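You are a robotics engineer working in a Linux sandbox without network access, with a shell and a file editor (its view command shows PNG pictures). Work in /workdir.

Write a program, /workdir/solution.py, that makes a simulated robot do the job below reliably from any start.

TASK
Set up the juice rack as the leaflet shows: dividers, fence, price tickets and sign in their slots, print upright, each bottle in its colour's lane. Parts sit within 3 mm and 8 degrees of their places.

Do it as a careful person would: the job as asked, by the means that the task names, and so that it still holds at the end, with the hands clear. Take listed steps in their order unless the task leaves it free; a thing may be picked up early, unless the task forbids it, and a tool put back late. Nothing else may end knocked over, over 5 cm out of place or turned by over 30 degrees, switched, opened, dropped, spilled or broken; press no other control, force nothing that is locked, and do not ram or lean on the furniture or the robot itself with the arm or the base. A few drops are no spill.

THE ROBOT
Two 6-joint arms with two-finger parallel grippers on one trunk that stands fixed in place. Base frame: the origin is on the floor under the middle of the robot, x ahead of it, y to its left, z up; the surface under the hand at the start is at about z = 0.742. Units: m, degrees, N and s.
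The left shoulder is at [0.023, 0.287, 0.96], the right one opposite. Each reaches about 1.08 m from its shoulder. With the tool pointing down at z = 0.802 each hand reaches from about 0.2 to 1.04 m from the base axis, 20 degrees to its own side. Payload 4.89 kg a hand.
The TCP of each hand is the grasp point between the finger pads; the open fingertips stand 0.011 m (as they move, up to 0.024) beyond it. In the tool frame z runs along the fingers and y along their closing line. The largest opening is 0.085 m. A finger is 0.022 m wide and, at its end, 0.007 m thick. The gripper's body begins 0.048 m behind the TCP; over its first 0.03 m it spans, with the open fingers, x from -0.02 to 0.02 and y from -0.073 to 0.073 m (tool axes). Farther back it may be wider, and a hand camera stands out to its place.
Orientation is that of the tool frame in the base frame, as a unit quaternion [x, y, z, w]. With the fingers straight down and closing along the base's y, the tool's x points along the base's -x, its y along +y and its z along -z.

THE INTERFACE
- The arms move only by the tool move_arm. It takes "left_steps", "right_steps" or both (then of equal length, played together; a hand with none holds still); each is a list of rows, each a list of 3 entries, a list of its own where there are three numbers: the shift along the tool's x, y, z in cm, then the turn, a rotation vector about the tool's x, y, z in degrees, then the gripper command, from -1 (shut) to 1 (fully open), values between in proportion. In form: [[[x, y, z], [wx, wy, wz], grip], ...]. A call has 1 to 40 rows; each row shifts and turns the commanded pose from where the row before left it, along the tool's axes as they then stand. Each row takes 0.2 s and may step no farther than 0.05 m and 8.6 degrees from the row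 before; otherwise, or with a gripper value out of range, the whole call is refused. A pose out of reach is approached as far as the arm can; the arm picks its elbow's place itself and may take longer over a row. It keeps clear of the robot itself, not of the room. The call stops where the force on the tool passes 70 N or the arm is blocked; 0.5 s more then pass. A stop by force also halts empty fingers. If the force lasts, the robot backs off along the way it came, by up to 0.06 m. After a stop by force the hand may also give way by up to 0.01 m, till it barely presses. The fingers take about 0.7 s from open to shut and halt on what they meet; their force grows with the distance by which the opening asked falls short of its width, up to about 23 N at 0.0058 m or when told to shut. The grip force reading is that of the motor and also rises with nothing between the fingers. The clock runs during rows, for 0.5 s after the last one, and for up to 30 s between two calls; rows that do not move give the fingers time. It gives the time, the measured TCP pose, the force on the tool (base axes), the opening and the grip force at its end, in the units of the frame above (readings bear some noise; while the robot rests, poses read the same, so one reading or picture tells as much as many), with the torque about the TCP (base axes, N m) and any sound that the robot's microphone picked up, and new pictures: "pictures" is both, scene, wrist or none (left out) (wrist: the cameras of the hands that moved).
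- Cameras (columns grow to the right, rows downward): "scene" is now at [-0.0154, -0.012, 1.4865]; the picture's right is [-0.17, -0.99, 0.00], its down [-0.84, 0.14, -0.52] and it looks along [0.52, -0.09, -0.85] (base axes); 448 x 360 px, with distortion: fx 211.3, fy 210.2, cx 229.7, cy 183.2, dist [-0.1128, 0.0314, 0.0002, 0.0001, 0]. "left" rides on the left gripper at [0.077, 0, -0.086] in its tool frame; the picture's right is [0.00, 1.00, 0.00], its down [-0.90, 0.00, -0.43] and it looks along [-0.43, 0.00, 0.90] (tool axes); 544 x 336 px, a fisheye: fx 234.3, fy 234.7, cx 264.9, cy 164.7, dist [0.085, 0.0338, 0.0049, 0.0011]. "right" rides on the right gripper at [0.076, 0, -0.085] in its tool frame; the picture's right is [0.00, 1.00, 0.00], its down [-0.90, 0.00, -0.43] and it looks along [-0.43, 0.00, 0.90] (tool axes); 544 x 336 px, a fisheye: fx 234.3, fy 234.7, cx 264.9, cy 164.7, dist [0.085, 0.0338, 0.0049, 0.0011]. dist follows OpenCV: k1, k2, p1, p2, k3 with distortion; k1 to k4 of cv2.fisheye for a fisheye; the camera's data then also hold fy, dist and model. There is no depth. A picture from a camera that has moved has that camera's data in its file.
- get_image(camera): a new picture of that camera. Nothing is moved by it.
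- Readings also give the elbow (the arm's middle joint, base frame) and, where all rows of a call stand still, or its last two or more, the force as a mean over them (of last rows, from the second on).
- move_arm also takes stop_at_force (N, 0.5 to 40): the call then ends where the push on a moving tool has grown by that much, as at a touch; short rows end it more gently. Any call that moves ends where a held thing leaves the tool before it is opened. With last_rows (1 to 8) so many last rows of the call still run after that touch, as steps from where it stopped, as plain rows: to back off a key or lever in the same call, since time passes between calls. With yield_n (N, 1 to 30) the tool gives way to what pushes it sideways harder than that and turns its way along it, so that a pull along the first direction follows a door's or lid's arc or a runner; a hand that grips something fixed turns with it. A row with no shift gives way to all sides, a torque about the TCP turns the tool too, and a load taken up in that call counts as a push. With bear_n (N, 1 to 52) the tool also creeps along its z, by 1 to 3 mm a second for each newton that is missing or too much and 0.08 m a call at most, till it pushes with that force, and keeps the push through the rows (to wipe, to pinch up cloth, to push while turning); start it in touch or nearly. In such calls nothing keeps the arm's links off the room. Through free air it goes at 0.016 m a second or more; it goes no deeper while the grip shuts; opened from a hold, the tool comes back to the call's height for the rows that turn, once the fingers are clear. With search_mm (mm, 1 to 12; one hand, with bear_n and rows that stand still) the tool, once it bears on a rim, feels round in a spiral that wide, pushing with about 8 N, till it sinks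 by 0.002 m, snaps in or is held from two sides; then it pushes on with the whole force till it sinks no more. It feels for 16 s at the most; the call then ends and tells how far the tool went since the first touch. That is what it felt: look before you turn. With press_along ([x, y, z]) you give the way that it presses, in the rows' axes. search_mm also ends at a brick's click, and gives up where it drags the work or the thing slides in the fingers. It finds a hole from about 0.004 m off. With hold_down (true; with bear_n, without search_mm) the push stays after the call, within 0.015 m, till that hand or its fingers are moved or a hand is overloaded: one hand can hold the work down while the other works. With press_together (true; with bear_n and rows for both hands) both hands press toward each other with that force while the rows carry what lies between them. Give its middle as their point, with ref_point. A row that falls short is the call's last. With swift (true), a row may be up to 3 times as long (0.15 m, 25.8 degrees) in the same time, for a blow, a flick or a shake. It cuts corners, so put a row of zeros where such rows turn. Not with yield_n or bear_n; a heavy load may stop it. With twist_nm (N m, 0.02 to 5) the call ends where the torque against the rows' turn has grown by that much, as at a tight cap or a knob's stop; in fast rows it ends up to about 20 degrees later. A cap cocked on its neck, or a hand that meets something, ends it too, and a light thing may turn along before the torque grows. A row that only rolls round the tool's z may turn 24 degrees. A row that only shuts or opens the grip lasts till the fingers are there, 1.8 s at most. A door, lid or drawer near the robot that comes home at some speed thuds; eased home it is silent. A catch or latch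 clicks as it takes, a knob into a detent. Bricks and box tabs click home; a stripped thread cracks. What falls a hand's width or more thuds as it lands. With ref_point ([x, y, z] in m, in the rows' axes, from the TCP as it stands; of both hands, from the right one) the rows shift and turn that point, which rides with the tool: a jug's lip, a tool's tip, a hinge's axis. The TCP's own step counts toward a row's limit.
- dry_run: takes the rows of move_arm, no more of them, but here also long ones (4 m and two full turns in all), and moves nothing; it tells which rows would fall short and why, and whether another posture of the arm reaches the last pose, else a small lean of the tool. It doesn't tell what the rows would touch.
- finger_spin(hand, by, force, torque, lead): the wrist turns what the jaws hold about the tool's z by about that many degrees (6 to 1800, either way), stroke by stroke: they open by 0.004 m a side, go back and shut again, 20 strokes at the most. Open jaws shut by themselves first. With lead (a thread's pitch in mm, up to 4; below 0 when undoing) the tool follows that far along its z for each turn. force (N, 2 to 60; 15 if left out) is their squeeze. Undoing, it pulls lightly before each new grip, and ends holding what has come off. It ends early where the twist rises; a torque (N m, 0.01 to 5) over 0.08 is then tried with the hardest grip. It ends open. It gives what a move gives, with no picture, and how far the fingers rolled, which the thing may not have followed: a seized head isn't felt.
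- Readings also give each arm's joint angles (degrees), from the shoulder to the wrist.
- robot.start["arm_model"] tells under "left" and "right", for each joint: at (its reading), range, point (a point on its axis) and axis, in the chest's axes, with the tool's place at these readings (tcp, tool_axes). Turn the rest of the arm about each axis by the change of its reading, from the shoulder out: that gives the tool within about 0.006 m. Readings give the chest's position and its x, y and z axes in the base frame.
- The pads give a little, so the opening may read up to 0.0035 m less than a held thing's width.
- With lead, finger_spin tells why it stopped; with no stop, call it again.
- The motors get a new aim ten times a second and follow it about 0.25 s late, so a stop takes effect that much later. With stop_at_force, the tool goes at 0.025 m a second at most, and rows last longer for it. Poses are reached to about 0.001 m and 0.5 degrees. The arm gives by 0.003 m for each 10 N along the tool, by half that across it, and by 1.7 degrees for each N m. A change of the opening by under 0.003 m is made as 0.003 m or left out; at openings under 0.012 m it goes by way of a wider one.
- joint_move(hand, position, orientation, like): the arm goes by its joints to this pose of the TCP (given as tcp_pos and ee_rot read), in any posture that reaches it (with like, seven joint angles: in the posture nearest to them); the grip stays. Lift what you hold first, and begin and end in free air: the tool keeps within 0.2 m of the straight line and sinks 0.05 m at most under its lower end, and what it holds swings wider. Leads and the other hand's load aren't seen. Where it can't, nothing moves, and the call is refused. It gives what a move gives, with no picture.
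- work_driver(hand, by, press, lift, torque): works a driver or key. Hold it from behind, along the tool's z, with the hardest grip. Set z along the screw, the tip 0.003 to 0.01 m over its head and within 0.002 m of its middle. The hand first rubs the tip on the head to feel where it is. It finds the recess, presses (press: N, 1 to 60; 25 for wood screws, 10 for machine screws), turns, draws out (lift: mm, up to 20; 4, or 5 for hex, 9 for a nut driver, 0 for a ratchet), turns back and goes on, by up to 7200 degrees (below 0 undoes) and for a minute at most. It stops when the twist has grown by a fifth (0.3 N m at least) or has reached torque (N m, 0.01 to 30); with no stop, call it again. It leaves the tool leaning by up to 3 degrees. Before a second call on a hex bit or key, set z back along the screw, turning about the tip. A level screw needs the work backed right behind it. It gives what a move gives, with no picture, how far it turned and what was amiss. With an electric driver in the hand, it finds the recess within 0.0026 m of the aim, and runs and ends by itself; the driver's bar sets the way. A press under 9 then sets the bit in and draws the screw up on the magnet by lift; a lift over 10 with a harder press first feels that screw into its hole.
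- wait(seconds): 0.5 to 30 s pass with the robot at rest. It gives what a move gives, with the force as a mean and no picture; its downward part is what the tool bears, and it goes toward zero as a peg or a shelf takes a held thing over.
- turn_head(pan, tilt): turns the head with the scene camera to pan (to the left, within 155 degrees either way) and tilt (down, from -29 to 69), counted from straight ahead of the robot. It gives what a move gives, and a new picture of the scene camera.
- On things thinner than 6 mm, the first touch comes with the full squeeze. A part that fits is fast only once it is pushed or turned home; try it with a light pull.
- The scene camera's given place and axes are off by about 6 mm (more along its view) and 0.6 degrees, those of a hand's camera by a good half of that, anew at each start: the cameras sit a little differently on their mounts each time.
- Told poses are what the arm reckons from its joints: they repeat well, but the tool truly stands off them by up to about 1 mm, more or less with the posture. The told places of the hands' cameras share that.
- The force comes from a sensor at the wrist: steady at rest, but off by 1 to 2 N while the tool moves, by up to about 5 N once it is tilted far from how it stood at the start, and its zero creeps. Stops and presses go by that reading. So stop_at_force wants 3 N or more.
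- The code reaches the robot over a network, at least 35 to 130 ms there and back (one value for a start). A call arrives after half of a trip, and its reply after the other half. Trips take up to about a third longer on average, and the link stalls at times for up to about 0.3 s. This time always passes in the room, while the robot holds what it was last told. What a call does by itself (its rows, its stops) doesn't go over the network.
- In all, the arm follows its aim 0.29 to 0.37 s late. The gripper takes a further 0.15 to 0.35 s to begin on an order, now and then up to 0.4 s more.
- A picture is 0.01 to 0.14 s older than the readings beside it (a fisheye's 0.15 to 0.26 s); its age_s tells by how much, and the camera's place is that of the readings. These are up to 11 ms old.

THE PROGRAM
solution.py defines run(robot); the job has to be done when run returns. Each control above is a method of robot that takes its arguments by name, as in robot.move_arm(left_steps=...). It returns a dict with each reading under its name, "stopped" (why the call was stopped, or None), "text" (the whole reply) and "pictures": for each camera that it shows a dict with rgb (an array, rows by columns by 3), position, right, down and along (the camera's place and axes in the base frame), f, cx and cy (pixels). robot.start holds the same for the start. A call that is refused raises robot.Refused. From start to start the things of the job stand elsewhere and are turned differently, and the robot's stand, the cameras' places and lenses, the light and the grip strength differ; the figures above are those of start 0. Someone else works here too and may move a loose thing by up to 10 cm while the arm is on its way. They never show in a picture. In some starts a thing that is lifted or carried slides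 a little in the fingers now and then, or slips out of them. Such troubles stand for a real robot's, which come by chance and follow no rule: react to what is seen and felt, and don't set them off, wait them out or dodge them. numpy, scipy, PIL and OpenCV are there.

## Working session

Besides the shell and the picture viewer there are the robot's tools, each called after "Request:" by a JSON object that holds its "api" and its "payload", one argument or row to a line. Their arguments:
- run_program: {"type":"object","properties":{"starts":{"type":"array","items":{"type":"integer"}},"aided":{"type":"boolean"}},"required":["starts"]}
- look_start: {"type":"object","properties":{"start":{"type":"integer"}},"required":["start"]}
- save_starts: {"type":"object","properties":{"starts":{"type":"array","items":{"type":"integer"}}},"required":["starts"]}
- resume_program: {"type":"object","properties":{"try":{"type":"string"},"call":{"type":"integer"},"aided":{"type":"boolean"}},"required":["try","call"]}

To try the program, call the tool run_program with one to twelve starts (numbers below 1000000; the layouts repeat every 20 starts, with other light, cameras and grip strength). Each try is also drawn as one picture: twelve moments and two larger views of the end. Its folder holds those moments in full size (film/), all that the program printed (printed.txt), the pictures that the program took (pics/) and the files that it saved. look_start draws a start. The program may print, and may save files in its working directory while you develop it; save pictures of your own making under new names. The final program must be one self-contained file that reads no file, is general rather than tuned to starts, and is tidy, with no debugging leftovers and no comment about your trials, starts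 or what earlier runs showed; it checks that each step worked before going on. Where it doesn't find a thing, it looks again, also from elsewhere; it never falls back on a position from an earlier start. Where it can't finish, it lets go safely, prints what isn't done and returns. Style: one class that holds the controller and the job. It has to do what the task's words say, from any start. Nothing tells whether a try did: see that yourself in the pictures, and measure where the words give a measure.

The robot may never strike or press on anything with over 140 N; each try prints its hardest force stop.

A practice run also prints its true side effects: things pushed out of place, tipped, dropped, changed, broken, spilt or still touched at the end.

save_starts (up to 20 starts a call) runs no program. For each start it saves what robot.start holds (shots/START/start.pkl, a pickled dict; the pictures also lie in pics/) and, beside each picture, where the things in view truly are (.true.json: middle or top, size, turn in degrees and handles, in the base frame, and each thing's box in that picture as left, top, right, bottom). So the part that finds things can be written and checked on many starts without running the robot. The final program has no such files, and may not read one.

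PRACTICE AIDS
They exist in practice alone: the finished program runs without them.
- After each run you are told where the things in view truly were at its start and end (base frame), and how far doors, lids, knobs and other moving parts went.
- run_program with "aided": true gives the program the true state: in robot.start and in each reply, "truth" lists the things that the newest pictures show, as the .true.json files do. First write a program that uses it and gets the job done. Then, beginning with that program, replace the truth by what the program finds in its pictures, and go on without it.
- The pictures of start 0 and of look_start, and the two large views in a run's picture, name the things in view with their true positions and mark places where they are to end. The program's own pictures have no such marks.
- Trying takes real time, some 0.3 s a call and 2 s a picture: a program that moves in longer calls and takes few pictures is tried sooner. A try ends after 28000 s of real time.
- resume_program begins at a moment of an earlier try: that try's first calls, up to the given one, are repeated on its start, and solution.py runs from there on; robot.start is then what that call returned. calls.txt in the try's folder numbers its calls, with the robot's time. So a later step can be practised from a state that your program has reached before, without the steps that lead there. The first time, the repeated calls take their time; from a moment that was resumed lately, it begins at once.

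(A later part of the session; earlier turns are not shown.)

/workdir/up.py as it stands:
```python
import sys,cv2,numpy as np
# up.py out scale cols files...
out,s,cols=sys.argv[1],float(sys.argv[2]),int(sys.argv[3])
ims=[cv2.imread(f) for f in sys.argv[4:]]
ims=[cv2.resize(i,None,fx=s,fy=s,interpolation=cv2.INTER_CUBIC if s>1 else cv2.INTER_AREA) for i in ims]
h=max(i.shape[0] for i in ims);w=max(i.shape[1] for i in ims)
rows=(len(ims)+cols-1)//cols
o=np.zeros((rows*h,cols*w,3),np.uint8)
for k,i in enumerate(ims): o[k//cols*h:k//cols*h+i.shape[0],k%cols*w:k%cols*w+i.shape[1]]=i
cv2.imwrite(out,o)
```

```bash
cd /workdir; cat > tr.py <<'E'
import json,pickle,numpy as np
def things(s):
    out=[];seen=set()
    for c in ('scene','left','right'):
        for x in json.load(open(f'/workdir/shots/{s}/pics/000_{c}.true.json'))['things']:
            k=(x['name'],tuple(x['centre']))
            if k not in seen: seen.add(k);out.append(x)
    return out
def start(s): return pickle.load(open(f'/workdir/shots/{s}/start.pkl','rb'))
E
python3 -c "
from tr import *
for s in range(20):
    d=start(s);t=things(s)
    g=lambda n:[x for x in t if n in x['name']]
    r=g('rack')[0];h=g('fence')[0]
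    b=np.array([x['centre'] for x in g('juice bottle')])
    print(s,'rack',r['centre'],r['yaw'],r['size'],r['foot_top_z'][0],'fence',h['centre'][:2],h['yaw'],'bot',b.mean(0).round(3)[:2],len(b),'L',d['left_tcp_pos'],'R',d['right_tcp_pos'])
o={}
for s in range(20):
    t=things(s)
    g=lambda n:[x for x in t if n in x['name']]
    h=g('fence')[0];a=np.radians(h['yaw']);R=np.array([[np.cos(a),np.sin(a)],[-np.sin(a),np.cos(a)]])
    print(s,' '.join(x['name'][:3]+str((R@(np.array(x['centre'][:2])-h['centre'][:2])*1000).round().astype(int).tolist()).replace(' ','')+str(int(x['yaw'])) for x in t if x['size'][1]<0.005))
    for x in t:
        if not any(k in x['name'] for k in ['rack','juice bottle','ticket','divider','fence','red sign']): o[x['name']]=(s,x)
for k,v in o.items(): print(v)
"

```

```text
0 rack [0.497, -0.022, 0.804] -6.0 [0.192, 0.155, 0.125] 0.742 fence [0.469, 0.17] 0.0 bot [ 0.397 -0.195] 6 L [0.5397, 0.1491, 1.0409] R [0.5333, -0.2924, 1.0816]
1 rack [0.385, -0.03, 0.804] -22.0 [0.192, 0.155, 0.125] 0.742 fence [0.469, 0.17] 0.0 bot [ 0.446 -0.223] 6 L [0.6765, 0.2214, 1.0467] R [0.6542, -0.4218, 1.0101]
2 rack [0.539, -0.025, 0.804] 100.0 [0.192, 0.155, 0.125] 0.742 fence [0.469, 0.17] 0.0 bot [ 0.413 -0.218] 6 L [0.6559, 0.1792, 1.0285] R [0.6535, -0.4008, 1.0765]
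3 rack [0.452, -0.087, 0.804] 75.0 [0.192, 0.155, 0.125] 0.742 fence [0.482, 0.116] 3.0 bot [ 0.469 -0.28 ] 6 L [0.5516, 0.0973, 1.1044] R [0.6313, -0.3823, 1.0541]
4 rack [0.583, 0.001, 0.804] 169.0 [0.192, 0.155, 0.125] 0.742 fence [0.587, 0.191] -2.0 bot [ 0.469 -0.18 ] 6 L [0.6278, 0.2027, 1.0283] R [0.4915, -0.2696, 1.0879]
5 rack [0.44, -0.032, 0.804] -14.0 [0.192, 0.155, 0.125] 0.742 fence [0.567, 0.157] -2.0 bot [ 0.512 -0.216] 6 L [0.5378, 0.1573, 1.0898] R [0.541, -0.3079, 1.025]
6 rack [0.489, -0.109, 0.804] -2.0 [0.192, 0.155, 0.125] 0.742 fence [0.624, 0.107] -3.0 bot [ 0.526 -0.273] 6 L [0.5326, 0.1756, 1.0322] R [0.5817, -0.3926, 1.1109]
7 rack [0.493, -0.001, 0.804] -88.0 [0.192, 0.155, 0.125] 0.742 fence [0.495, 0.197] -2.0 bot [ 0.469 -0.18 ] 6 L [0.5704, 0.2072, 1.0643] R [0.637, -0.2951, 1.0475]
8 rack [0.371, 0.068, 0.804] 99.0 [0.192, 0.155, 0.125] 0.742 fence [0.48, 0.263] 1.0 bot [ 0.419 -0.13 ] 6 L [0.5204, 0.3412, 1.0275] R [0.5351, -0.1672, 1.0579]
9 rack [0.45, -0.117, 0.804] -87.0 [0.192, 0.155, 0.125] 0.742 fence [0.469, 0.07] 0.0 bot [ 0.42  -0.315] 6 L [0.5611, 0.0102, 1.0277] R [0.4259, -0.4142, 1.0884]
10 rack [0.652, -0.016, 0.804] 171.0 [0.192, 0.155, 0.125] 0.742 fence [0.669, 0.17] 0.0 bot [ 0.6   -0.222] 6 L [0.5302, 0.1821, 1.1094] R [0.5625, -0.2785, 1.0261]
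11 rack [0.51, -0.001, 0.804] -174.0 [0.192, 0.155, 0.125] 0.742 fence [0.469, 0.17] 0.0 bot [ 0.454 -0.212] 6 L [0.6244, 0.152, 1.0131] R [0.6716, -0.39, 1.0898]
12 rack [0.585, -0.076, 0.804] 22.0 [0.192, 0.155, 0.125] 0.742 fence [0.567, 0.116] 1.0 bot [ 0.518 -0.274] 6 L [0.5523, 0.0943, 1.028] R [0.609, -0.448, 1.0448]
13 rack [0.464, -0.053, 0.804] -172.0 [0.192, 0.155, 0.125] 0.742 fence [0.462, 0.154] 2.0 bot [ 0.419 -0.23 ] 6 L [0.5779, 0.1448, 1.0304] R [0.5207, -0.3108, 1.0659]
14 rack [0.493, -0.04, 0.804] -11.0 [0.192, 0.155, 0.125] 0.742 fence [0.483, 0.163] -1.0 bot [ 0.43  -0.224] 6 L [0.616, 0.1819, 1.0494] R [0.6741, -0.3948, 1.0251]
15 rack [0.359, -0.02, 0.804] -15.0 [0.192, 0.155, 0.125] 0.742 fence [0.469, 0.17] 0.0 bot [ 0.453 -0.229] 6 L [0.6094, 0.1594, 1.0069] R [0.683, -0.3466, 1.081]
16 rack [0.508, -0.081, 0.804] 26.0 [0.192, 0.155, 0.125] 0.742 fence [0.519, 0.12] 0.0 bot [ 0.469 -0.28 ] 6 L [0.5531, 0.0899, 1.1099] R [0.5387, -0.3844, 1.0361]
17 rack [0.578, -0.078, 0.804] 146.0 [0.192, 0.155, 0.125] 0.742 fence [0.519, 0.12] 0.0 bot [ 0.469 -0.28 ] 6 L [0.5755, 0.1565, 1.0103] R [0.5117, -0.3314, 1.0464]
18 rack [0.396, 0.023, 0.804] 161.0 [0.192, 0.155, 0.125] 0.742 fence [0.487, 0.215] 1.0 bot [ 0.465 -0.174] 6 L [0.5765, 0.2578, 1.0275] R [0.6782, -0.2953, 1.0776]
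19 rack [0.55, -0.086, 0.804] 155.0 [0.192, 0.155, 0.125] 0.742 fence [0.519, 0.12] 0.0 bot [ 0.469 -0.28 ] 6 L [0.5508, 0.104, 1.0405] R [0.6342, -0.4916, 1.0684]
0 red[0,45]0 cle[0,0]0 whi[38,-45]0 whi[-75,-45]0 pin[-165,-45]0 yel[-145,45]0 gre[-145,0]0Traceback (most recent call last):
  File "<string>", line 14, in <module>
    print(s,' '.join(x['name'][:3]+str((R@(np.array(x['centre'][:2])-h['centre'][:2])*1000).round().astype(int).tolist()).replace(' ','')+str(int(x['yaw'])) for x in t if x['size'][1]<0.005))
            ~~~~~~~~^^^^^^^^^^^^^^^^^^^^^^^^^^^^^^^^^^^^^^^^^^^^^^^^^^^^^^^^^^^^^^^^^^^^^^^^^^^^^^^^^^^^^^^^^^^^^^^^^^^^^^^^^^^^^^^^^^^^^^^^^^^^^^^^^^^^^^^^^^^^^^^^^^^^^^^^^^^^^^^^^^^^^^^^^^
  File "<string>", line 14, in <genexpr>
    print(s,' '.join(x['name'][:3]+str((R@(np.array(x['centre'][:2])-h['centre'][:2])*1000).round().astype(int).tolist()).replace(' ','')+str(int(x['yaw'])) for x in t if x['size'][1]<0.005))
                                                                                                                                                                           ~^^^^^^^^
KeyError: 'size'
```

```bash
cd /workdir; python3 -c "
from tr import *
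o={}
for s in range(20):
    t=things(s)
    g=lambda n:[x for x in t if n in x['name']]
    h=g('fence')[0];a=np.radians(h['yaw']);R=np.array([[np.cos(a),np.sin(a)],[-np.sin(a),np.cos(a)]])
    print(s,' '.join(x['name'][:3]+str((R@(np.array(x['centre'][:2])-h['centre'][:2])*1000).round().astype(int).tolist()).replace(' ','')+str(int(x['yaw'])) for x in t if 'size' in x and x['size'][1]<0.005))
    for x in t:
        if not any(k in x['name'] for k in ['juice rack','juice bottle','ticket','divider','fence','red sign']): o[x['name']]=(s,x)
for k,v in o.items(): print(v)
"

```

```text
0 red[0,45]0 cle[0,0]0 whi[38,-45]0 whi[-75,-45]0 pin[-165,-45]0 yel[-145,45]0 gre[-145,0]0
1 red[0,45]0 cle[0,0]0 whi[38,-45]0 whi[-75,-45]0 pin[-165,-45]0 yel[-145,45]0 gre[-145,0]0
2 red[0,45]0 cle[0,0]0 whi[38,-45]0 whi[-75,-45]0 pin[-165,-45]0 yel[-145,45]0 gre[-145,0]0
3 red[-1,45]3 cle[0,0]3 whi[38,-46]3 whi[-75,-45]3 pin[-166,-44]3 yel[-145,46]3 gre[-145,1]3
4 red[-1,45]-2 cle[0,0]-2 whi[38,-45]-2 whi[-75,-46]-2 pin[-166,-46]-2 yel[-146,45]-2 gre[-145,0]-2
5 red[0,45]-2 cle[0,0]-2 whi[39,-45]-2 whi[-74,-46]-2 pin[-165,-46]-2 yel[-145,45]-2 gre[-145,0]-2
6 red[0,45]-3 cle[0,0]-3 whi[37,-45]-3 whi[-76,-45]-3 pin[-165,-45]-3 yel[-146,45]-3 gre[-145,0]-3
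7 red[0,45]-2 cle[0,0]-2 whi[38,-46]-2 whi[-75,-45]-2 pin[-166,-45]-2 yel[-145,45]-2 gre[-145,0]-2
8 red[0,45]1 cle[0,0]1 whi[38,-46]1 whi[-75,-46]1 pin[-165,-46]1 yel[-145,44]1 gre[-145,-1]1
9 red[0,45]0 cle[0,0]0 whi[38,-45]0 whi[-75,-45]0 pin[-165,-45]0 yel[-145,45]0 gre[-145,0]0
10 red[0,45]0 cle[0,0]0 whi[38,-45]0 whi[-75,-45]0 pin[-165,-45]0 yel[-145,45]0 gre[-145,0]0
11 red[0,45]0 cle[0,0]0 whi[38,-45]0 whi[-75,-45]0 pin[-165,-45]0 yel[-145,45]0 gre[-145,0]0
12 red[0,45]1 cle[0,0]1 whi[39,-45]1 whi[-74,-46]1 pin[-164,-46]1 yel[-145,45]1 gre[-144,0]1
13 red[0,45]2 cle[0,0]2 whi[38,-45]2 whi[-75,-45]2 pin[-165,-46]2 yel[-145,44]2 gre[-145,-1]2
14 red[0,45]-1 cle[0,0]-1 whi[38,-45]-1 whi[-75,-45]-1 pin[-165,-45]-1 yel[-145,45]-1 gre[-145,0]-1
15 red[0,45]0 cle[0,0]0 whi[38,-45]0 whi[-75,-45]0 pin[-165,-45]0 yel[-145,45]0 gre[-145,0]0
16 red[0,45]0 cle[0,0]0 whi[38,-45]0 whi[-75,-45]0 pin[-165,-45]0 yel[-145,45]0 gre[-145,0]0
17 red[0,45]0 cle[0,0]0 whi[38,-45]0 whi[-75,-45]0 pin[-165,-45]0 yel[-145,45]0 gre[-145,0]0
18 red[0,45]1 cle[0,0]1 whi[38,-45]1 whi[-75,-46]1 pin[-165,-45]1 yel[-145,45]1 gre[-145,0]1
19 red[0,45]0 cle[0,0]0 whi[38,-45]0 whi[-75,-45]0 pin[-165,-45]0 yel[-145,45]0 gre[-145,0]0
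(19, {'name': 'grey parts holder', 'centre': [0.469, 0.12, 0.75], 'size': [0.128, 0.296, 0.016], 'yaw': -90.0, 'tilt': 0, 'foot_top_z': [0.742, 0.758], 'box': [159, 169, 196, 239]})
(18, {'name': 'silver foot', 'centre': [0.564, 0.345, 0.761], 'size': [0.066, 0.066, 0.042], 'yaw': 90.0, 'tilt': 0, 'foot_top_z': [0.74, 0.782], 'box': [146, 149, 162, 162]})
(19, {'name': 'orange t-shirt', 'centre': [0.681, -0.48, 0.762], 'corners': [[0.57, -0.498, 0.755], [0.684, -0.575, 0.757], [0.787, -0.449, 0.75], [0.625, -0.364, 0.745]], 'top_z': 0.805, 'own_corners': [[0.63, -0.503, 0.743], [0.685, -0.474, 0.742], [0.713, -0.542, 0.741], [0.637, -0.365, 0.741]], 'lies_open': 0.22, 'neck': [0.726, -0.445, 0.742], 'box': [283, 130, 331, 165]})
(1, {'name': 'price stand leaflet', 'centre': [0.79, 0.415, 0.873], 'size': [0.42, 0.193, 0.265], 'yaw': -90.0, 'tilt': 0, 'foot_top_z': [0.74, 1.005], 'box': [67, 39, 191, 124]})
(11, {'name': 'rack leaflet', 'centre': [0.8, -0.038, 0.873], 'size': [0.42, 0.193, 0.265], 'yaw': -91.0, 'tilt': 0, 'foot_top_z': [0.74, 1.005], 'box': [199, 76, 299, 148]})
(16, {'name': 'bottle tray', 'centre': [0.469, -0.28, 0.756], 'size': [0.13, 0.19, 0.028], 'yaw': -90.0, 'tilt': 0, 'foot_top_z': [0.742, 0.77], 'box': [237, 183, 286, 232]})
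(16, {'name': 'folded orange t-shirt', 'centre': [0.399, -0.475, 0.771], 'size': [0.189, 0.229, 0.021], 'yaw': -89.0, 'tilt': 0, 'foot_top_z': [0.761, 0.782], 'box': [283, 183, 348, 236]})
```

```bash
cd /workdir; cat > base.py <<'E'
import pickle
import numpy as np
from scipy.spatial.transform import Rotation as Rot

DOWN = Rot.from_quat([0, 1, 0, 0])
def down(yaw, pitch=0.0):
    return Rot.from_euler('z', yaw, degrees=True) * DOWN * Rot.from_euler('y', pitch, degrees=True)

class Base:
    def __init__(self, robot):
        self.robot = robot; self.s = robot.start; self.log = []
    def pose(self, h):
        return np.array(self.s[h + '_tcp_pos']), Rot.from_quat(self.s[h + '_ee_rot'])
    def rows(self, p, r, q, t, grip, step=0.04, turn=8.0):
        rv = (r.inv() * t).as_rotvec()
        n = max(1, int(np.ceil(max(np.linalg.norm(q - p) / step, np.degrees(np.linalg.norm(rv)) / turn))))
        out = []
        for i in range(n):
            ri = r * Rot.from_rotvec(rv * i / n)
            out.append([(ri.inv().apply((q - p) / n) * 100).tolist(), np.degrees(rv / n).tolist(), grip])
        return out
    def go(self, h, q, t, grip=1, pic=None, step=0.04, **kw):
        p, r = self.pose(h); q = np.array(q, float)
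        rows = self.rows(p, r, q, t, grip, step)
        self.s = self.robot.move_arm(**{h + '_steps': rows}, **kw)
        p, r = self.pose(h)
        print(h, 't', self.s['time'], 'n', len(rows), 'err', ((p - q) * 1000).round(1), np.degrees((r * t.inv()).as_rotvec()).round(2), self.s['stopped'], 'F', self.s[h + '_ft_force'], 'w', self.s[h + '_grip_width'], self.s[h + '_joint angles'])
        if pic: self.snap(h, pic)
    def snap(self, h, tag):
        s = self.robot.get_image(camera=h)
        self.log.append((tag, h, s))
        return s
    def save(self):
        pickle.dump(self.log, open('log.pkl', 'wb'))
E
cp base.py solution.py; cat >> solution.py <<'E'

def run(robot):
    b = Base(robot)
    try:
        print([t for t in robot.start['truth']][:2] if isinstance(robot.start['truth'], list) else robot.start['truth'])
        b.go('left', [0.52, 0.30, 1.04], down(0))
        s = b.snap('left', 'x'); print(s.keys()); print(s['text'])
        # leaflet, right hand
        b.go('right', [0.55, -0.08, 1.02], down(0, -30), pic='leaf')
        print(b.s['text'])
        for y in (-0.2, -0.08, 0.04):
            b.go('right', [0.62, y, 1.0], down(0, -30), pic='leaf')
            b.go('right', [0.62, y, 0.93], down(0, -15), pic='leaf')
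        b.go('right', [0.52, -0.02, 0.96], down(0), pic='rack')
        b.go('right', [0.50, -0.02, 0.90], down(0), pic='rack')
        b.go('right', [0.50, -0.04, 0.90], down(84), pic='rack')
        b.go('right', [0.50, -0.02, 0.90], down(160), pic='rack')
        b.go('right', [0.50, -0.02, 0.95], down(40), pic='rack')
        b.go('right', [0.50, -0.02, 0.90], down(-96), pic='rack')
        b.go('right', [0.50, -0.09, 0.90], down(-96), pic='rack')
        b.go('right', [0.40, -0.195, 0.95], down(0), pic='bot')
        b.go('right', [0.45, -0.40, 1.05], down(0))
        b.go('left', [0.42, 0.17, 0.95], down(0), pic='hold')
        b.go('left', [0.42, 0.17, 0.90], down(90), pic='hold')
        b.go('left', [0.32, 0.17, 0.84], down(90), pic='hold')
        b.go('left', [0.42, 0.17, 0.90], down(0), pic='hold')
        b.go('left', [0.42, 0.17, 0.90], down(-90), pic='hold')
        b.go('left', [0.32, 0.17, 0.84], down(-90), pic='hold')
        b.go('left', [0.32, 0.17, 0.84], down(0), grip=-1, pic='hold')
        b.snap('scene','scene')
    finally:
        b.save()
E
python3 -c "
from base import *
print(down(0,-30).as_matrix().round(2))"
```

```text
[[-0.87  0.    0.5 ]
 [ 0.    1.    0.  ]
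 [-0.5   0.   -0.87]]
```

Request:
{"api": "run_program", "payload": {
  "starts": [0],
  "aided": true
}}

```text
start 0: the program ran to its end; ended at 53 s after 48 calls; force stops 0; side effects: none; picture: runs/003_start0/film.png
truly, at the start (base frame, m): grey juice rack middle [0.497, -0.022, 0.804], turned -6.0 degrees; red sign middle [0.469, 0.215, 0.781], turned 0.0 degrees; clear fence middle [0.469, 0.17, 0.779], turned 0.0 degrees; white divider middle [0.507, 0.125, 0.775], turned 0.0 degrees; white divider middle [0.394, 0.125, 0.775], turned 0.0 degrees; pink price ticket middle [0.304, 0.125, 0.767], turned 0.0 degrees; yellow price ticket middle [0.324, 0.215, 0.767], turned 0.0 degrees; green price ticket middle [0.324, 0.17, 0.767], turned 0.0 degrees; pink juice bottle middle [0.458, -0.16, 0.803], turned -105.0 degrees; pink juice bottle middle [0.335, -0.23, 0.803], turned -96.0 degrees; yellow juice bottle middle [0.398, -0.228, 0.803], turned -88.0 degrees; yellow juice bottle middle [0.332, -0.164, 0.803], turned -62.0 degrees; green juice bottle middle [0.461, -0.225, 0.803], turned -71.0 degrees; green juice bottle middle [0.395, -0.162, 0.803], turned -79.0 degrees; grey parts holder middle [0.419, 0.17, 0.75], turned -90.0 degrees; silver foot middle [0.514, 0.295, 0.761], turned 90.0 degrees
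truly, at the end (base frame, m): grey juice rack middle [0.497, -0.022, 0.804], turned -6.0 degrees; red sign middle [0.469, 0.215, 0.781], turned 0.0 degrees; clear fence middle [0.469, 0.17, 0.779], turned 0.0 degrees; white divider middle [0.507, 0.125, 0.775], turned 0.0 degrees; white divider middle [0.394, 0.125, 0.775], turned 0.0 degrees; pink price ticket middle [0.304, 0.125, 0.767], turned 0.0 degrees; yellow price ticket middle [0.324, 0.215, 0.767], turned 0.0 degrees; green price ticket middle [0.324, 0.17, 0.767], turned 0.0 degrees; pink juice bottle middle [0.458, -0.16, 0.803], turned -105.0 degrees; pink juice bottle middle [0.335, -0.23, 0.803], turned -96.0 degrees; yellow juice bottle middle [0.398, -0.228, 0.803], turned -88.0 degrees; yellow juice bottle middle [0.332, -0.164, 0.803], turned -62.0 degrees; green juice bottle middle [0.461, -0.225, 0.803], turned -71.0 degrees; green juice bottle middle [0.395, -0.162, 0.803], turned -79.0 degrees; grey parts holder middle [0.419, 0.17, 0.75], turned -90.0 degrees; blue towel middle [0.335, 0.355, 0.767], its own corners [[0.417, 0.388, 0.768], [0.342, 0.334, 0.752], [0.387, 0.268, 0.756], [0.307, 0.432, 0.748]], 21% lying open
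] None F [-0.3, -0.6, -0.3] w 0.0852 [21.5, 22.3, 0.0, 101.0, 137.9, 95.2, 20.5]
right t 10.9 n 4 err [ 0.4  0.7 -0.3] [-0.27  0.34 -0.31] None F [-0.2, -1.3, -0.5] w 0.0852 [34.2, 25.5, 0.0, 91.2, 141.8, 106.5, 30.7]
right t 12.1 n 2 err [ 0.1 -0.6  0.5] [ 0.2  -0.17  0.26] None F [0.0, -0.5, 0.2] w 0.0852 [31.2, 30.9, 0.0, 86.9, 131.1, 97.6, 30.2]
right t 13.7 n 4 err [ 0.1 -0.1 -0.6] [ 0.11 -0.34  0.  ] None F [0.3, 0.8, 0.0] w 0.0852 [28.3, 18.7, 0.0, 95.7, 114.7, 90.0, 28.3]
right t 14.9 n 2 err [-0.2 -0.1  0.4] [0.   0.34 0.11] None F [0.1, -0.3, 0.5] w 0.0852 [29.1, 20.9, 0.0, 102.2, 122.7, 89.8, 29.0]
right t 17.9 n 11 err [0.1 0.1 0. ] [ 0.  0. -0.] None F [0.1, 0.1, -0.7] w 0.0852 [27.5, 19.3, 0.0, 104.6, 123.9, 90.0, -56.5]
right t 20.9 n 10 err [-0.5  0.1 -0.1] [-0.23  0.04  0.08] None F [0.6, 0.1, -1.1] w 0.0852 [29.4, 20.9, 0.0, 102.4, 123.2, 90.2, -130.8]
right t 24.9 n 16 err [-0.3  0.2 -0.2] [ 0.12 -0.32 -0.01] None F [-0.1, -0.3, -0.3] w 0.0852 [29.3, 17.4, 0.0, 99.0, 116.7, 90.1, -10.7]
right t 29.1 n 17 err [-0.1  0.3  0.1] [-0.23  0.26 -0.16] None F [-0.1, 0.4, 0.2] w 0.0852 [29.3, 21.0, 0.0, 102.1, 122.8, 90.1, 125.5]
right t 30.3 n 2 err [ 0.4 -0.2 -0.2] [ 0.57  0.05 -0.16] None F [0.1, -0.2, -0.5] w 0.0852 [22.5, 15.5, 0.0, 110.1, 125.7, 89.5, 118.7]
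right t 33.8 n 13 err [0.1 0.1 0.4] [-0.34 -0.11  0.23] None F [0.0, -0.3, -0.1] w 0.0852 [14.5, -7.9, 0.0, 126.6, 118.7, 90.3, 14.3]
right t 35.9 n 6 err [-0.4 -0.6 -0.4] [ 0.46 -0.34  0.23] None F [0.5, 0.3, -0.3] w 0.0852 [-17.5, -16.3, 0.0, 117.5, 101.4, 89.6, -17.7]
left t 37.6 n 5 err [ 0.   0.2 -0.2] [0.11 0.   0.  ] None F [0.4, 0.3, 0.5] w 0.0852 [17.0, -3.2, 0.0, 122.6, 119.3, 90.1, 17.0]
left t 40.8 n 12 err [0.3 0.2 1.1] [-0.24  0.08 -0.16] None F [0.1, -0.1, 0.4] w 0.0852 [16.8, 1.2, 0.0, 126.9, 128.1, 89.8, 106.7]
left t 42.2 n 3 err [-0.1 -0.6 -0.4] [-0.   -0.16  0.16] None F [0.2, -0.1, 0.7] w 0.0852 [22.2, -1.8, 0.0, 142.5, 141.0, 90.1, 112.4]
left t 45.4 n 12 err [-0.2 -0.1 -0.5] [-0.11  0.11 -0.11] None F [-0.3, 0.0, 0.0] w 0.0852 [16.9, 1.3, 0.0, 127.1, 128.3, 89.9, 16.8]
left t 48.7 n 12 err [ 0.4  0.  -0.5] [0.   0.   0.16] None F [-0.2, -0.1, -0.1] w 0.0852 [17.0, 1.4, 0.0, 127.0, 128.4, 90.0, -72.9]
left t 50.1 n 3 err [-0.2  0.7  0.1] [ 0.08 -0.24  0.16] None F [0.3, -0.2, -0.1] w 0.0852 [22.1, -2.0, 0.0, 142.6, 140.7, 90.1, -67.7]
left t 53.3 n 12 err [-0.2 -0.2  0.4] [ 0.34  0.11 -0.23] None F [-0.1, 0.1, 0.0] w 0.0 [22.3, -1.8, 0.0, 142.3, 140.3, 90.2, 22.0]
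```

```bash
cd /workdir; ls runs/003_start0 runs/003_start0/pics runs/003_start0/film | head -120 | tr '\n' ' '; head -c 3500 runs/003_start0/printed.txt; head -5 runs/003_start0/calls.txt | cut -c1-300
```

```text
runs/003_start0: calls.txt film film.png log.pkl pics printed.txt solution.py  runs/003_start0/film: 00_0s.png 01_5s.png 02_11s.png 03_18s.png 04_25s.png 05_30s.png 06_30s.png 07_36s.png 08_42s.png 09_49s.png 10_53s.png 11_53s.png  runs/003_start0/pics: 000_left.json 000_left.png 000_right.json 000_right.png 000_scene.json 000_scene.png 002_left.json 002_left.png 004_right.json 004_right.png 007_right.json 007_right.png 009_right.json 009_right.png 011_right.json 011_right.png 013_right.json 013_right.png 016_right.json 016_right.png 018_right.json 018_right.png 020_right.json 020_right.png 022_right.json 022_right.png 025_right.json 025_right.png 027_right.json 027_right.png 030_right.json 030_right.png 032_right.json 032_right.png 035_right.json 035_right.png 037_right.json 037_right.png 041_left.json 041_left.png 043_left.json 043_left.png 046_left.json 046_left.png 048_left.json 048_left.png 051_left.json 051_left.png 053_left.json 053_left.png 055_left.json 055_left.png 056_scene.json 056_scene.png [{'name': 'grey juice rack', 'centre': [0.497, -0.022, 0.804], 'size': [0.192, 0.155, 0.125], 'yaw': -6.0, 'tilt': 0, 'foot_top_z': [0.742, 0.867]}, {'name': 'red sign', 'centre': [0.469, 0.215, 0.781], 'size': [0.176, 0.003, 0.07], 'yaw': 0.0, 'tilt': 0, 'foot_top_z': [0.746, 0.816]}]
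left t 1.5 n 4 err [0.4 0.6 0. ] [-0.23  0.    0.  ] None F [0.3, -0.2, -0.2] w 0.0852 [-1.9, -3.0, 0.0, 108.1, 105.1, 89.8, -1.9]
dict_keys(['stopped', 'text', 'taken', 'truth', 'pictures'])
taken
right t 3.5 n 6 err [-1.2  0.7  0.8] [-0.33 -0.02 -0.09] None F [-0.5, -0.4, 0.7] w 0.0852 [27.4, 7.6, 0.0, 112.5, 147.1, 103.6, 24.2]
time: 3.5
left_tcp_pos: [0.52, 0.2995, 1.0399]
left_ee_rot: [0.0, 1.0, 0.0, -0.001]
left_ft_force: [-0.3, -0.4, 0.7]
left_moment: [0.06, -0.03, -0.01]
left_grip_width: 0.0852
left_grasp_force: 0.1
left_joint angles: [-1.7, -2.9, 0.0, 108.1, 105.1, 90.0, -1.7]
left_elbow: [0.038, 0.4121, 1.3841]
right_tcp_pos: [0.5488, -0.0793, 1.0208]
right_ee_rot: [0.0, 0.966, -0.003, 0.259]
right_ft_force: [-0.5, -0.4, 0.7]
right_moment: [0.02, -0.01, 0.03]
right_grip_width: 0.0852
right_grasp_force: 0.1
right_joint angles: [27.4, 7.6, 0.0, 112.5, 147.1, 103.6, 24.2]
right_elbow: [0.106, -0.3878, 1.3811]
right joints allow a turn about the tool's z of: [150.0, -200.0]
chest position: [-0.0001, -0.0001, 0.96]
chest axes: [[1.0, 0.0, 0.0], [0.0, 1.0, 0.0001], [0.0, -0.0001, 1.0]]
head pan, tilt: [-9.6, 58.4]
right t 5.2 n 4 err [ 1.  -0.7 -0.6] [ 0.44 -0.02  0.12] None F [-0.7, -1.2, 0.4] w 0.0852 [10.5, 8.4, 0.0, 115.9, 153.9, 94.8, 9.2]
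right t 6.4 n 2 err [ 0.6  0.5 -0.6] [-0.23  0.07 -0.03] None F [-0.2, 0.0, 0.3] w 0.0852 [9.7, 15.7, 0.0, 110.3, 140.7, 92.7, 9.4]
right t 8.0 n 4 err [-0.9 -0.4  0. ] [-0.19  0.34 -0.17] None F [-1.2, -1.3, -0.1] w 0.0852 [23.8, 15.9, 0.0, 105.6, 149.0, 101.8, 21.1]
right t 9.2 n 2 err [0.6 0.7 0.5] [ 0.42 -0.51  0.29] None F [-0.3, -0.6, -0.3] w 0.0852 [21.5, 22.3, 0.0, 101.0, 137.9, 95.2, 20.5]
right t 10.9 n 4 err [ 0.4  0.7 -0.3] [-0.27  0.34 -0.31] None F [-0.2, -1.3, -0.5] w 0.0852 [34.2, 25.5, 0.0, 91.2, 141.8, 106.5, 30.7]
right t 12.1 n 2 err [ 0.1 -0.6  0.5] [ 0.2  -0.17  0.26] None F [0.0, -0.5, 0.2] w 0.0852 [31.2, 30.9, 0.0, 86.9, 131.1, 97.6, 30.2]
right t 13.7 n 4 err [ 0.1 -0.1 -0.6] [ 0.11 -0.34  0.  ] None F [0.3, 0.8, 0.0] w 0.0852 [28.3, 18.7, 0.0, 95.7, 114.7, 90.0, 28.3]
right t 14.9 n 2 err [-0.2 -0.1  0.4] [0.   0.34 0.11] None F [0.1, -0.3, 0.5] w 0.0852 [29.1, 20.9, 0.0, 102.2, 122.7, 89.8, 29.0]
right t 17.9 n 11 err [0.1 0.1 0. ] [ 0.  0. -0.] None F [0.1, 0.1, -0.7] w 0.0852 [27.5, 19.3, 0.0, 104.6, 123.9, 90.0, -56.5]
right t 20.9 n 10 err [-0.5  0.1 -0.1] [-0.23  0.04  0.08] None F [0.6, 0.1, -1.1] w 0.0852 [29.4, 20.9, 0.0, 102.4, 123.2, 90.2, -130.8]
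right t 24.9 n 16 err [-0.3  0.2 -0.2] [ 0.12 -0.32 -0.01] None F [-0.1, -0.3, -0.3] w 0.0852 [29.3, 17.4, 0.0, 99.0, 116.7, 90.1, -10.7]
right t 29.1 n 17 err [-0.1  0.3  0.1] [-0.23  0.26 -0.16] None F [-0.1, 0.4, 0.2] w 0.0852 [29.3, 21.0, 0.0, 102.1, 122.8, 90.1, 125.5]
right t 30.3 n 2 err [ 0.4 -0.2 -0.2] [ 0.57  0.05 -0.16] None F [0.1, -0.2, -0.5] w 0.0852 [22.5, 15.5, 0.0, 110.1, 125.7, 89.5, 118.7]
right t 33.8 n 13 err [0.1 0.1 0.4] [-0.34 -0.11  0.23] None F [0.0, -0.3, -0.1] w 0.0852 [14.5, -7.9, 0.0, 126.6, 118.7, 90.3, 14.3]
right t 35.9 n 6 err [-0.4 -0.6 -0.4] [ 0.46 -0.34  0.23] None F [0.5, 0.3, -0.3] w 0.0852 [-17.5, -16.3, 0.0, 117.5, 101.4, 89.6, -17.7]
left t 37.6 n 5 err [ 0.   0.2 -0.2] [0.11 0.   0.  ] No1 1.5 s move_arm
2 1.6 s get_image
3 3.5 s move_arm
4 3.6 s get_image
5 5.2 s move_arm
```

View /workdir/runs/003_start0/film.png

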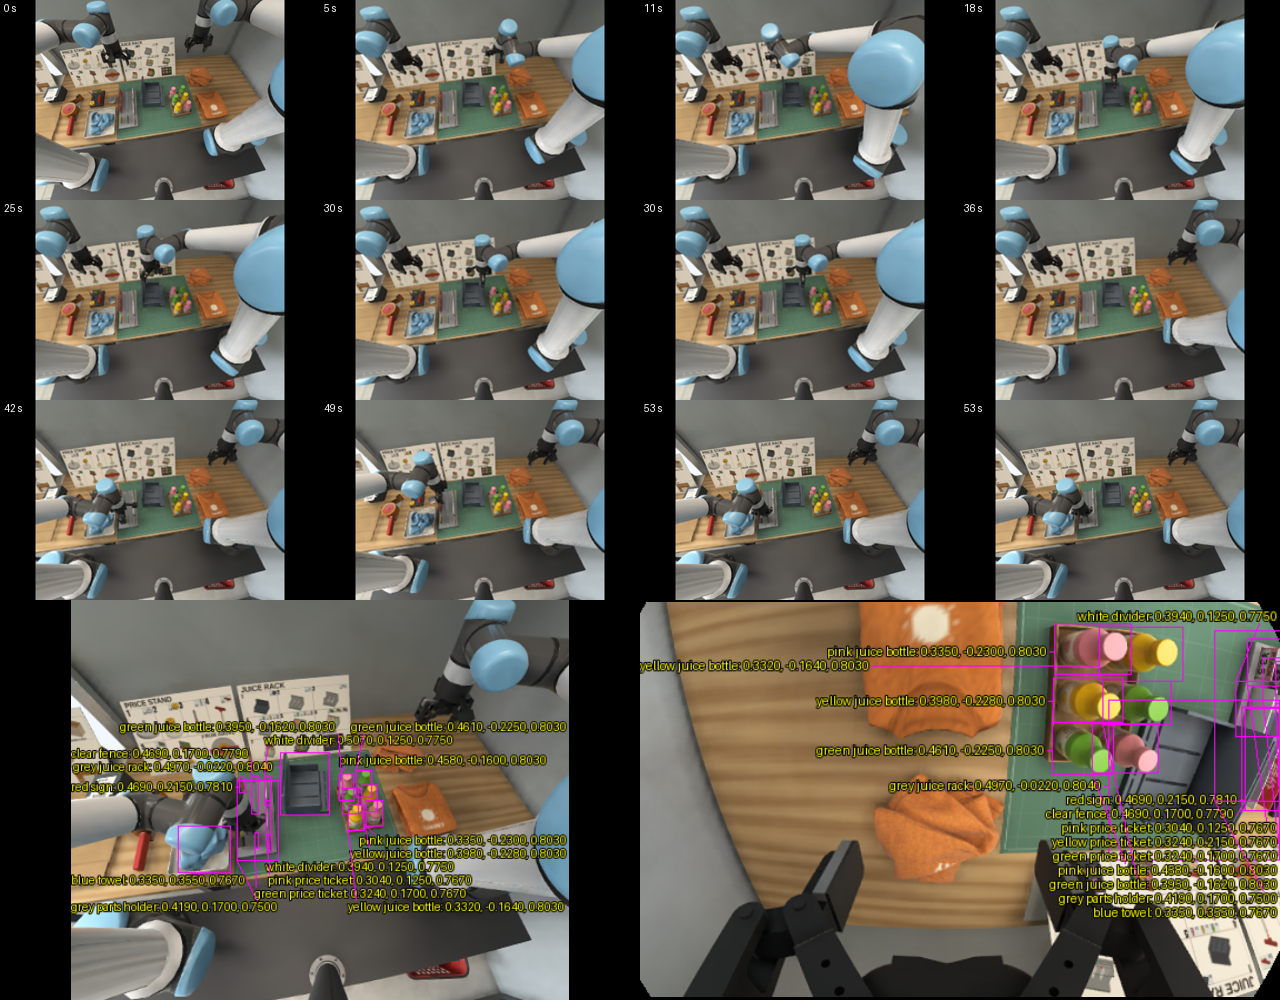

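```bash
cd /workdir; python3 -c "
import pickle,cv2,numpy as np
L=pickle.load(open('runs/003_start0/log.pkl','rb'))
for i,(t,h,s) in enumerate(L):
    im=s['pictures'][h]['rgb'][:,:,::-1]
    cv2.imwrite(f'tmp/e{i:02d}.png',im[::-1,::-1] if h!='scene' else im)
    print(i,t,end='; ')
"; python3 up.py tmp/a.png 2.5 1 tmp/e04.png tmp/e05.png;  python3 up.py tmp/b.png 1.7 2 tmp/e09.png tmp/e10.png tmp/e11.png tmp/e13.png tmp/e14.png tmp/e15.png
```

```text
0 x; 1 leaf; 2 leaf; 3 leaf; 4 leaf; 5 leaf; 6 leaf; 7 leaf; 8 rack; 9 rack; 10 rack; 11 rack; 12 rack; 13 rack; 14 rack; 15 bot; 16 hold; 17 hold; 18 hold; 19 hold; 20 hold; 21 hold; 22 hold; 23 scene; 
```

View /workdir/tmp/a.png

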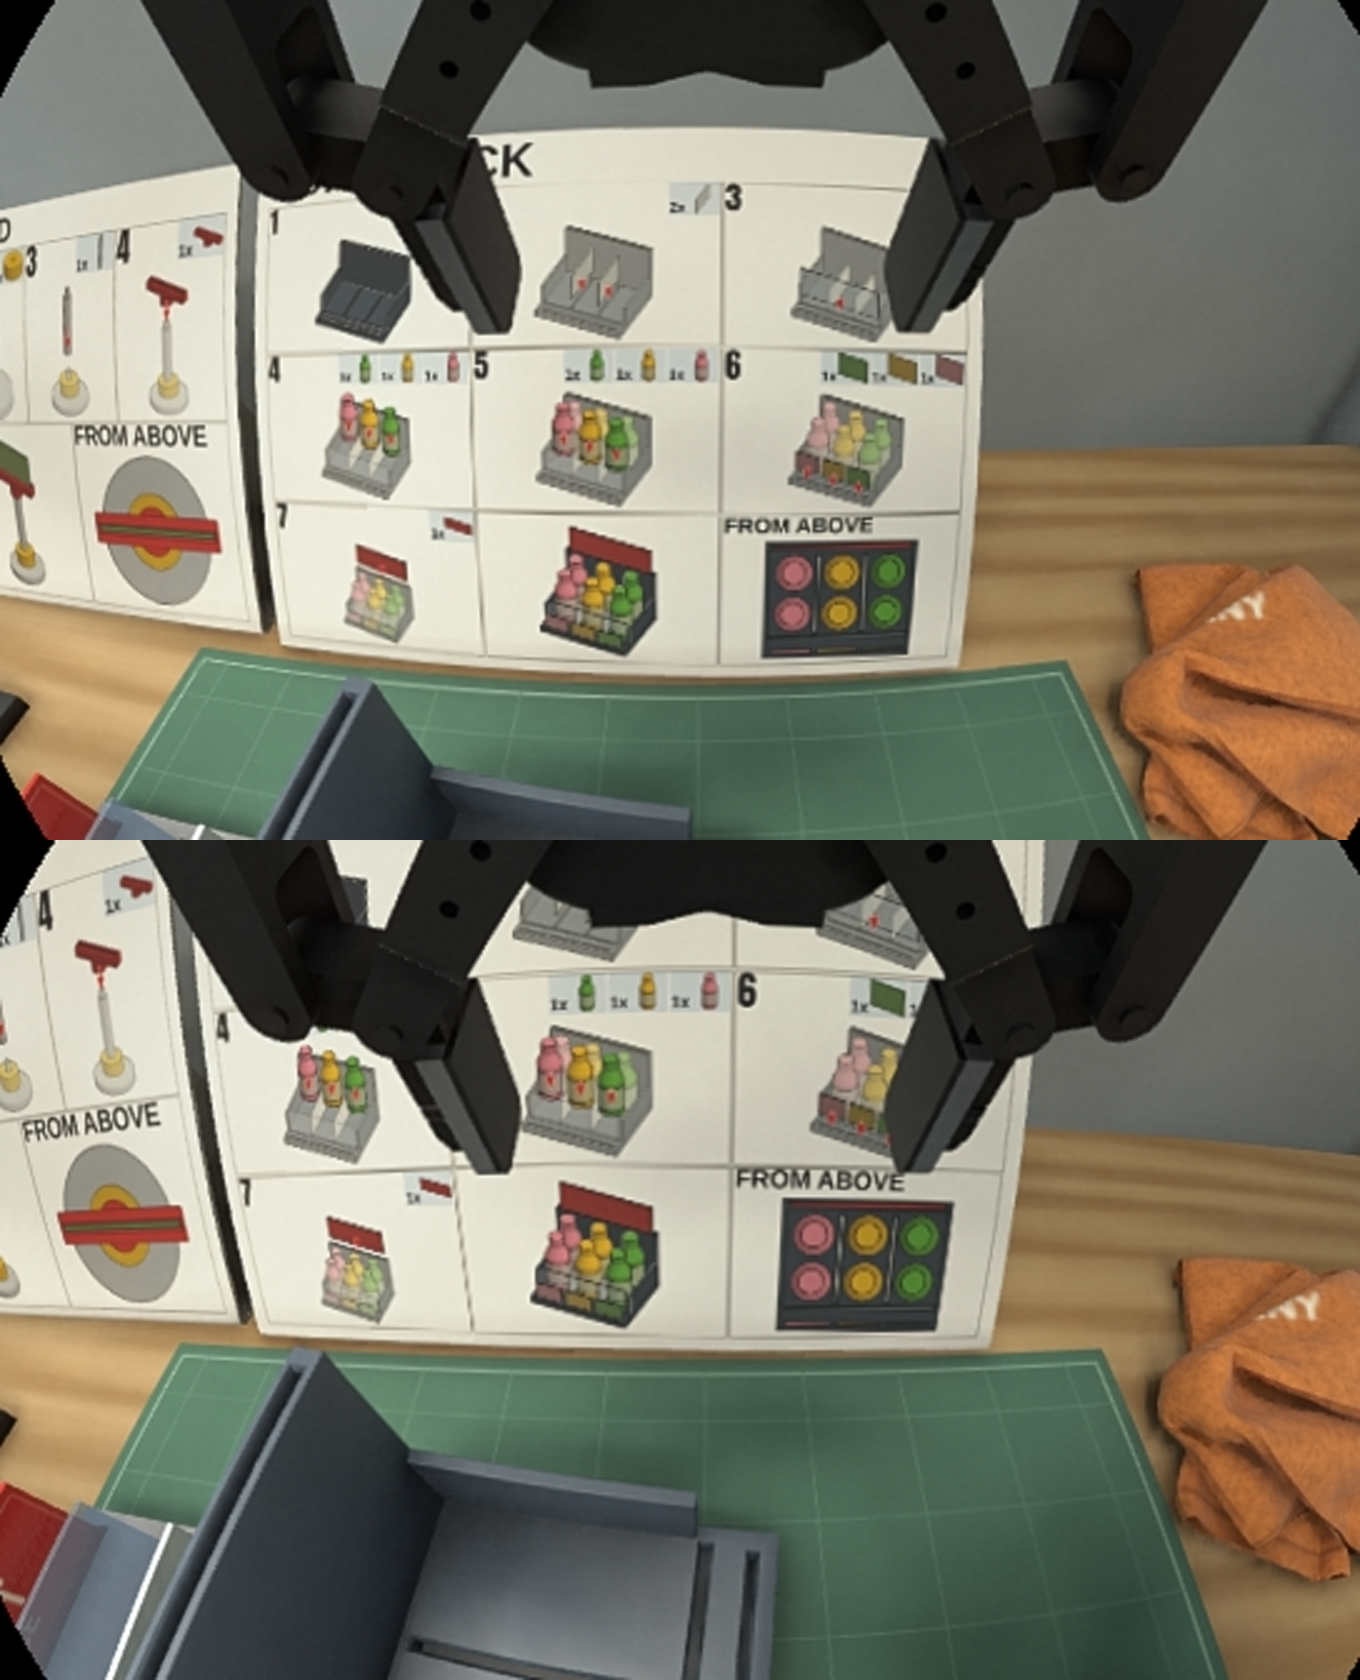

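View /workdir/tmp/b.png

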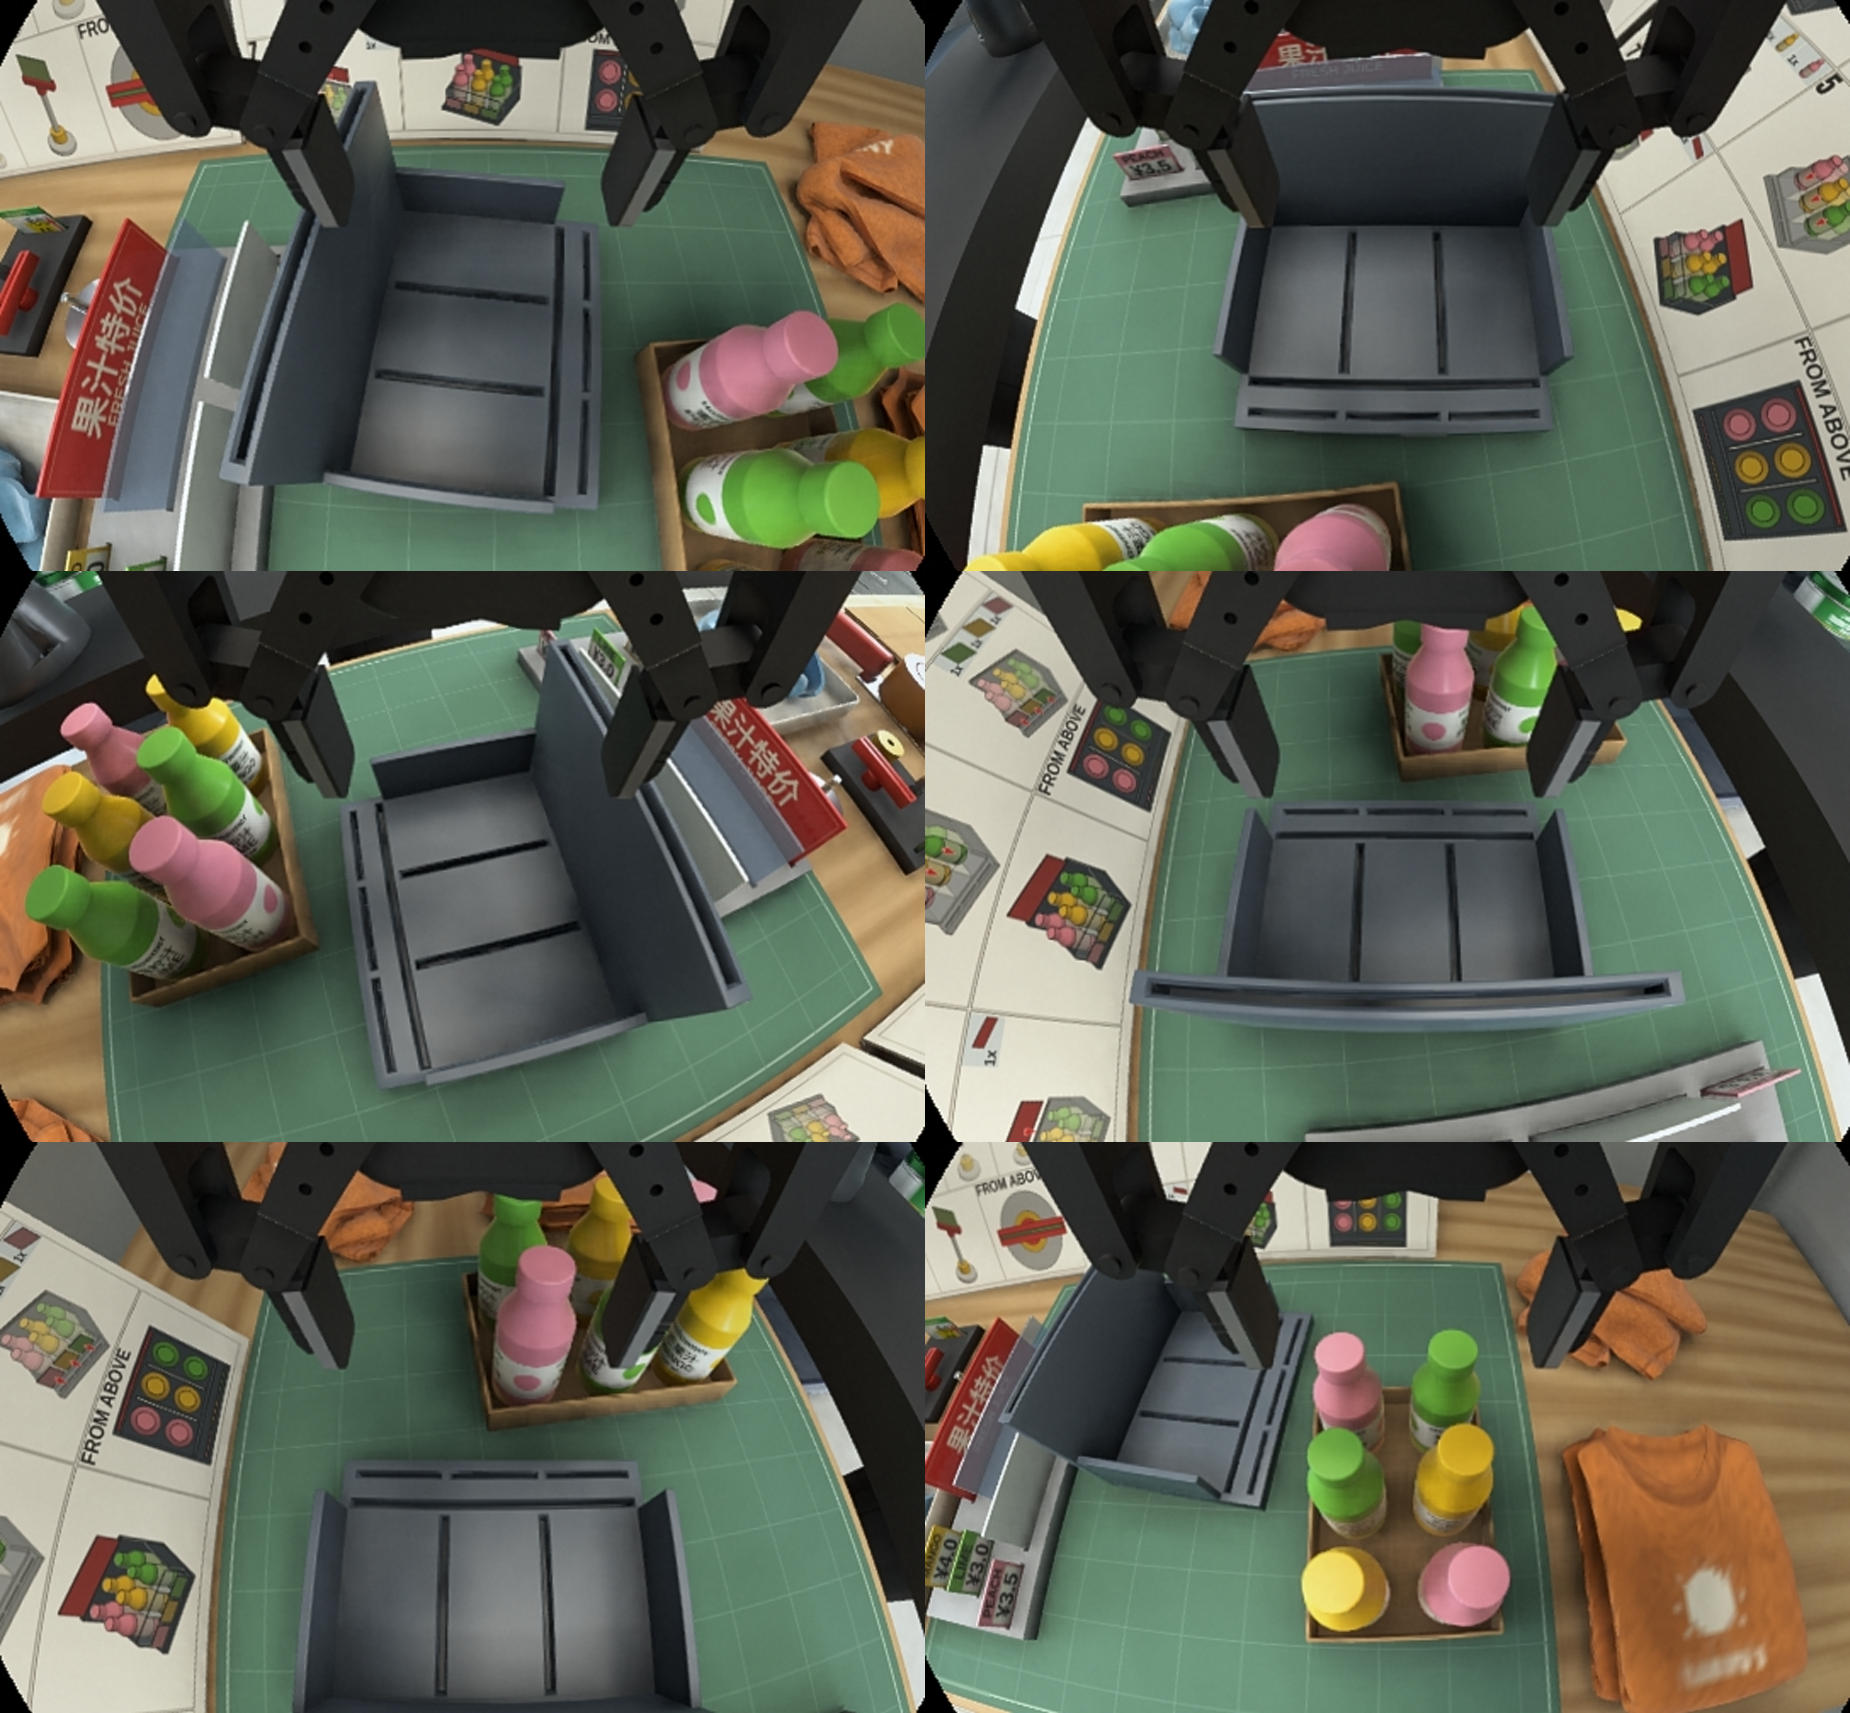

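```bash
cd /workdir; python3 up.py tmp/b.png 1.7 2 tmp/e17.png tmp/e18.png tmp/e19.png tmp/e20.png tmp/e21.png tmp/e22.png
```

```text
(no output)
```

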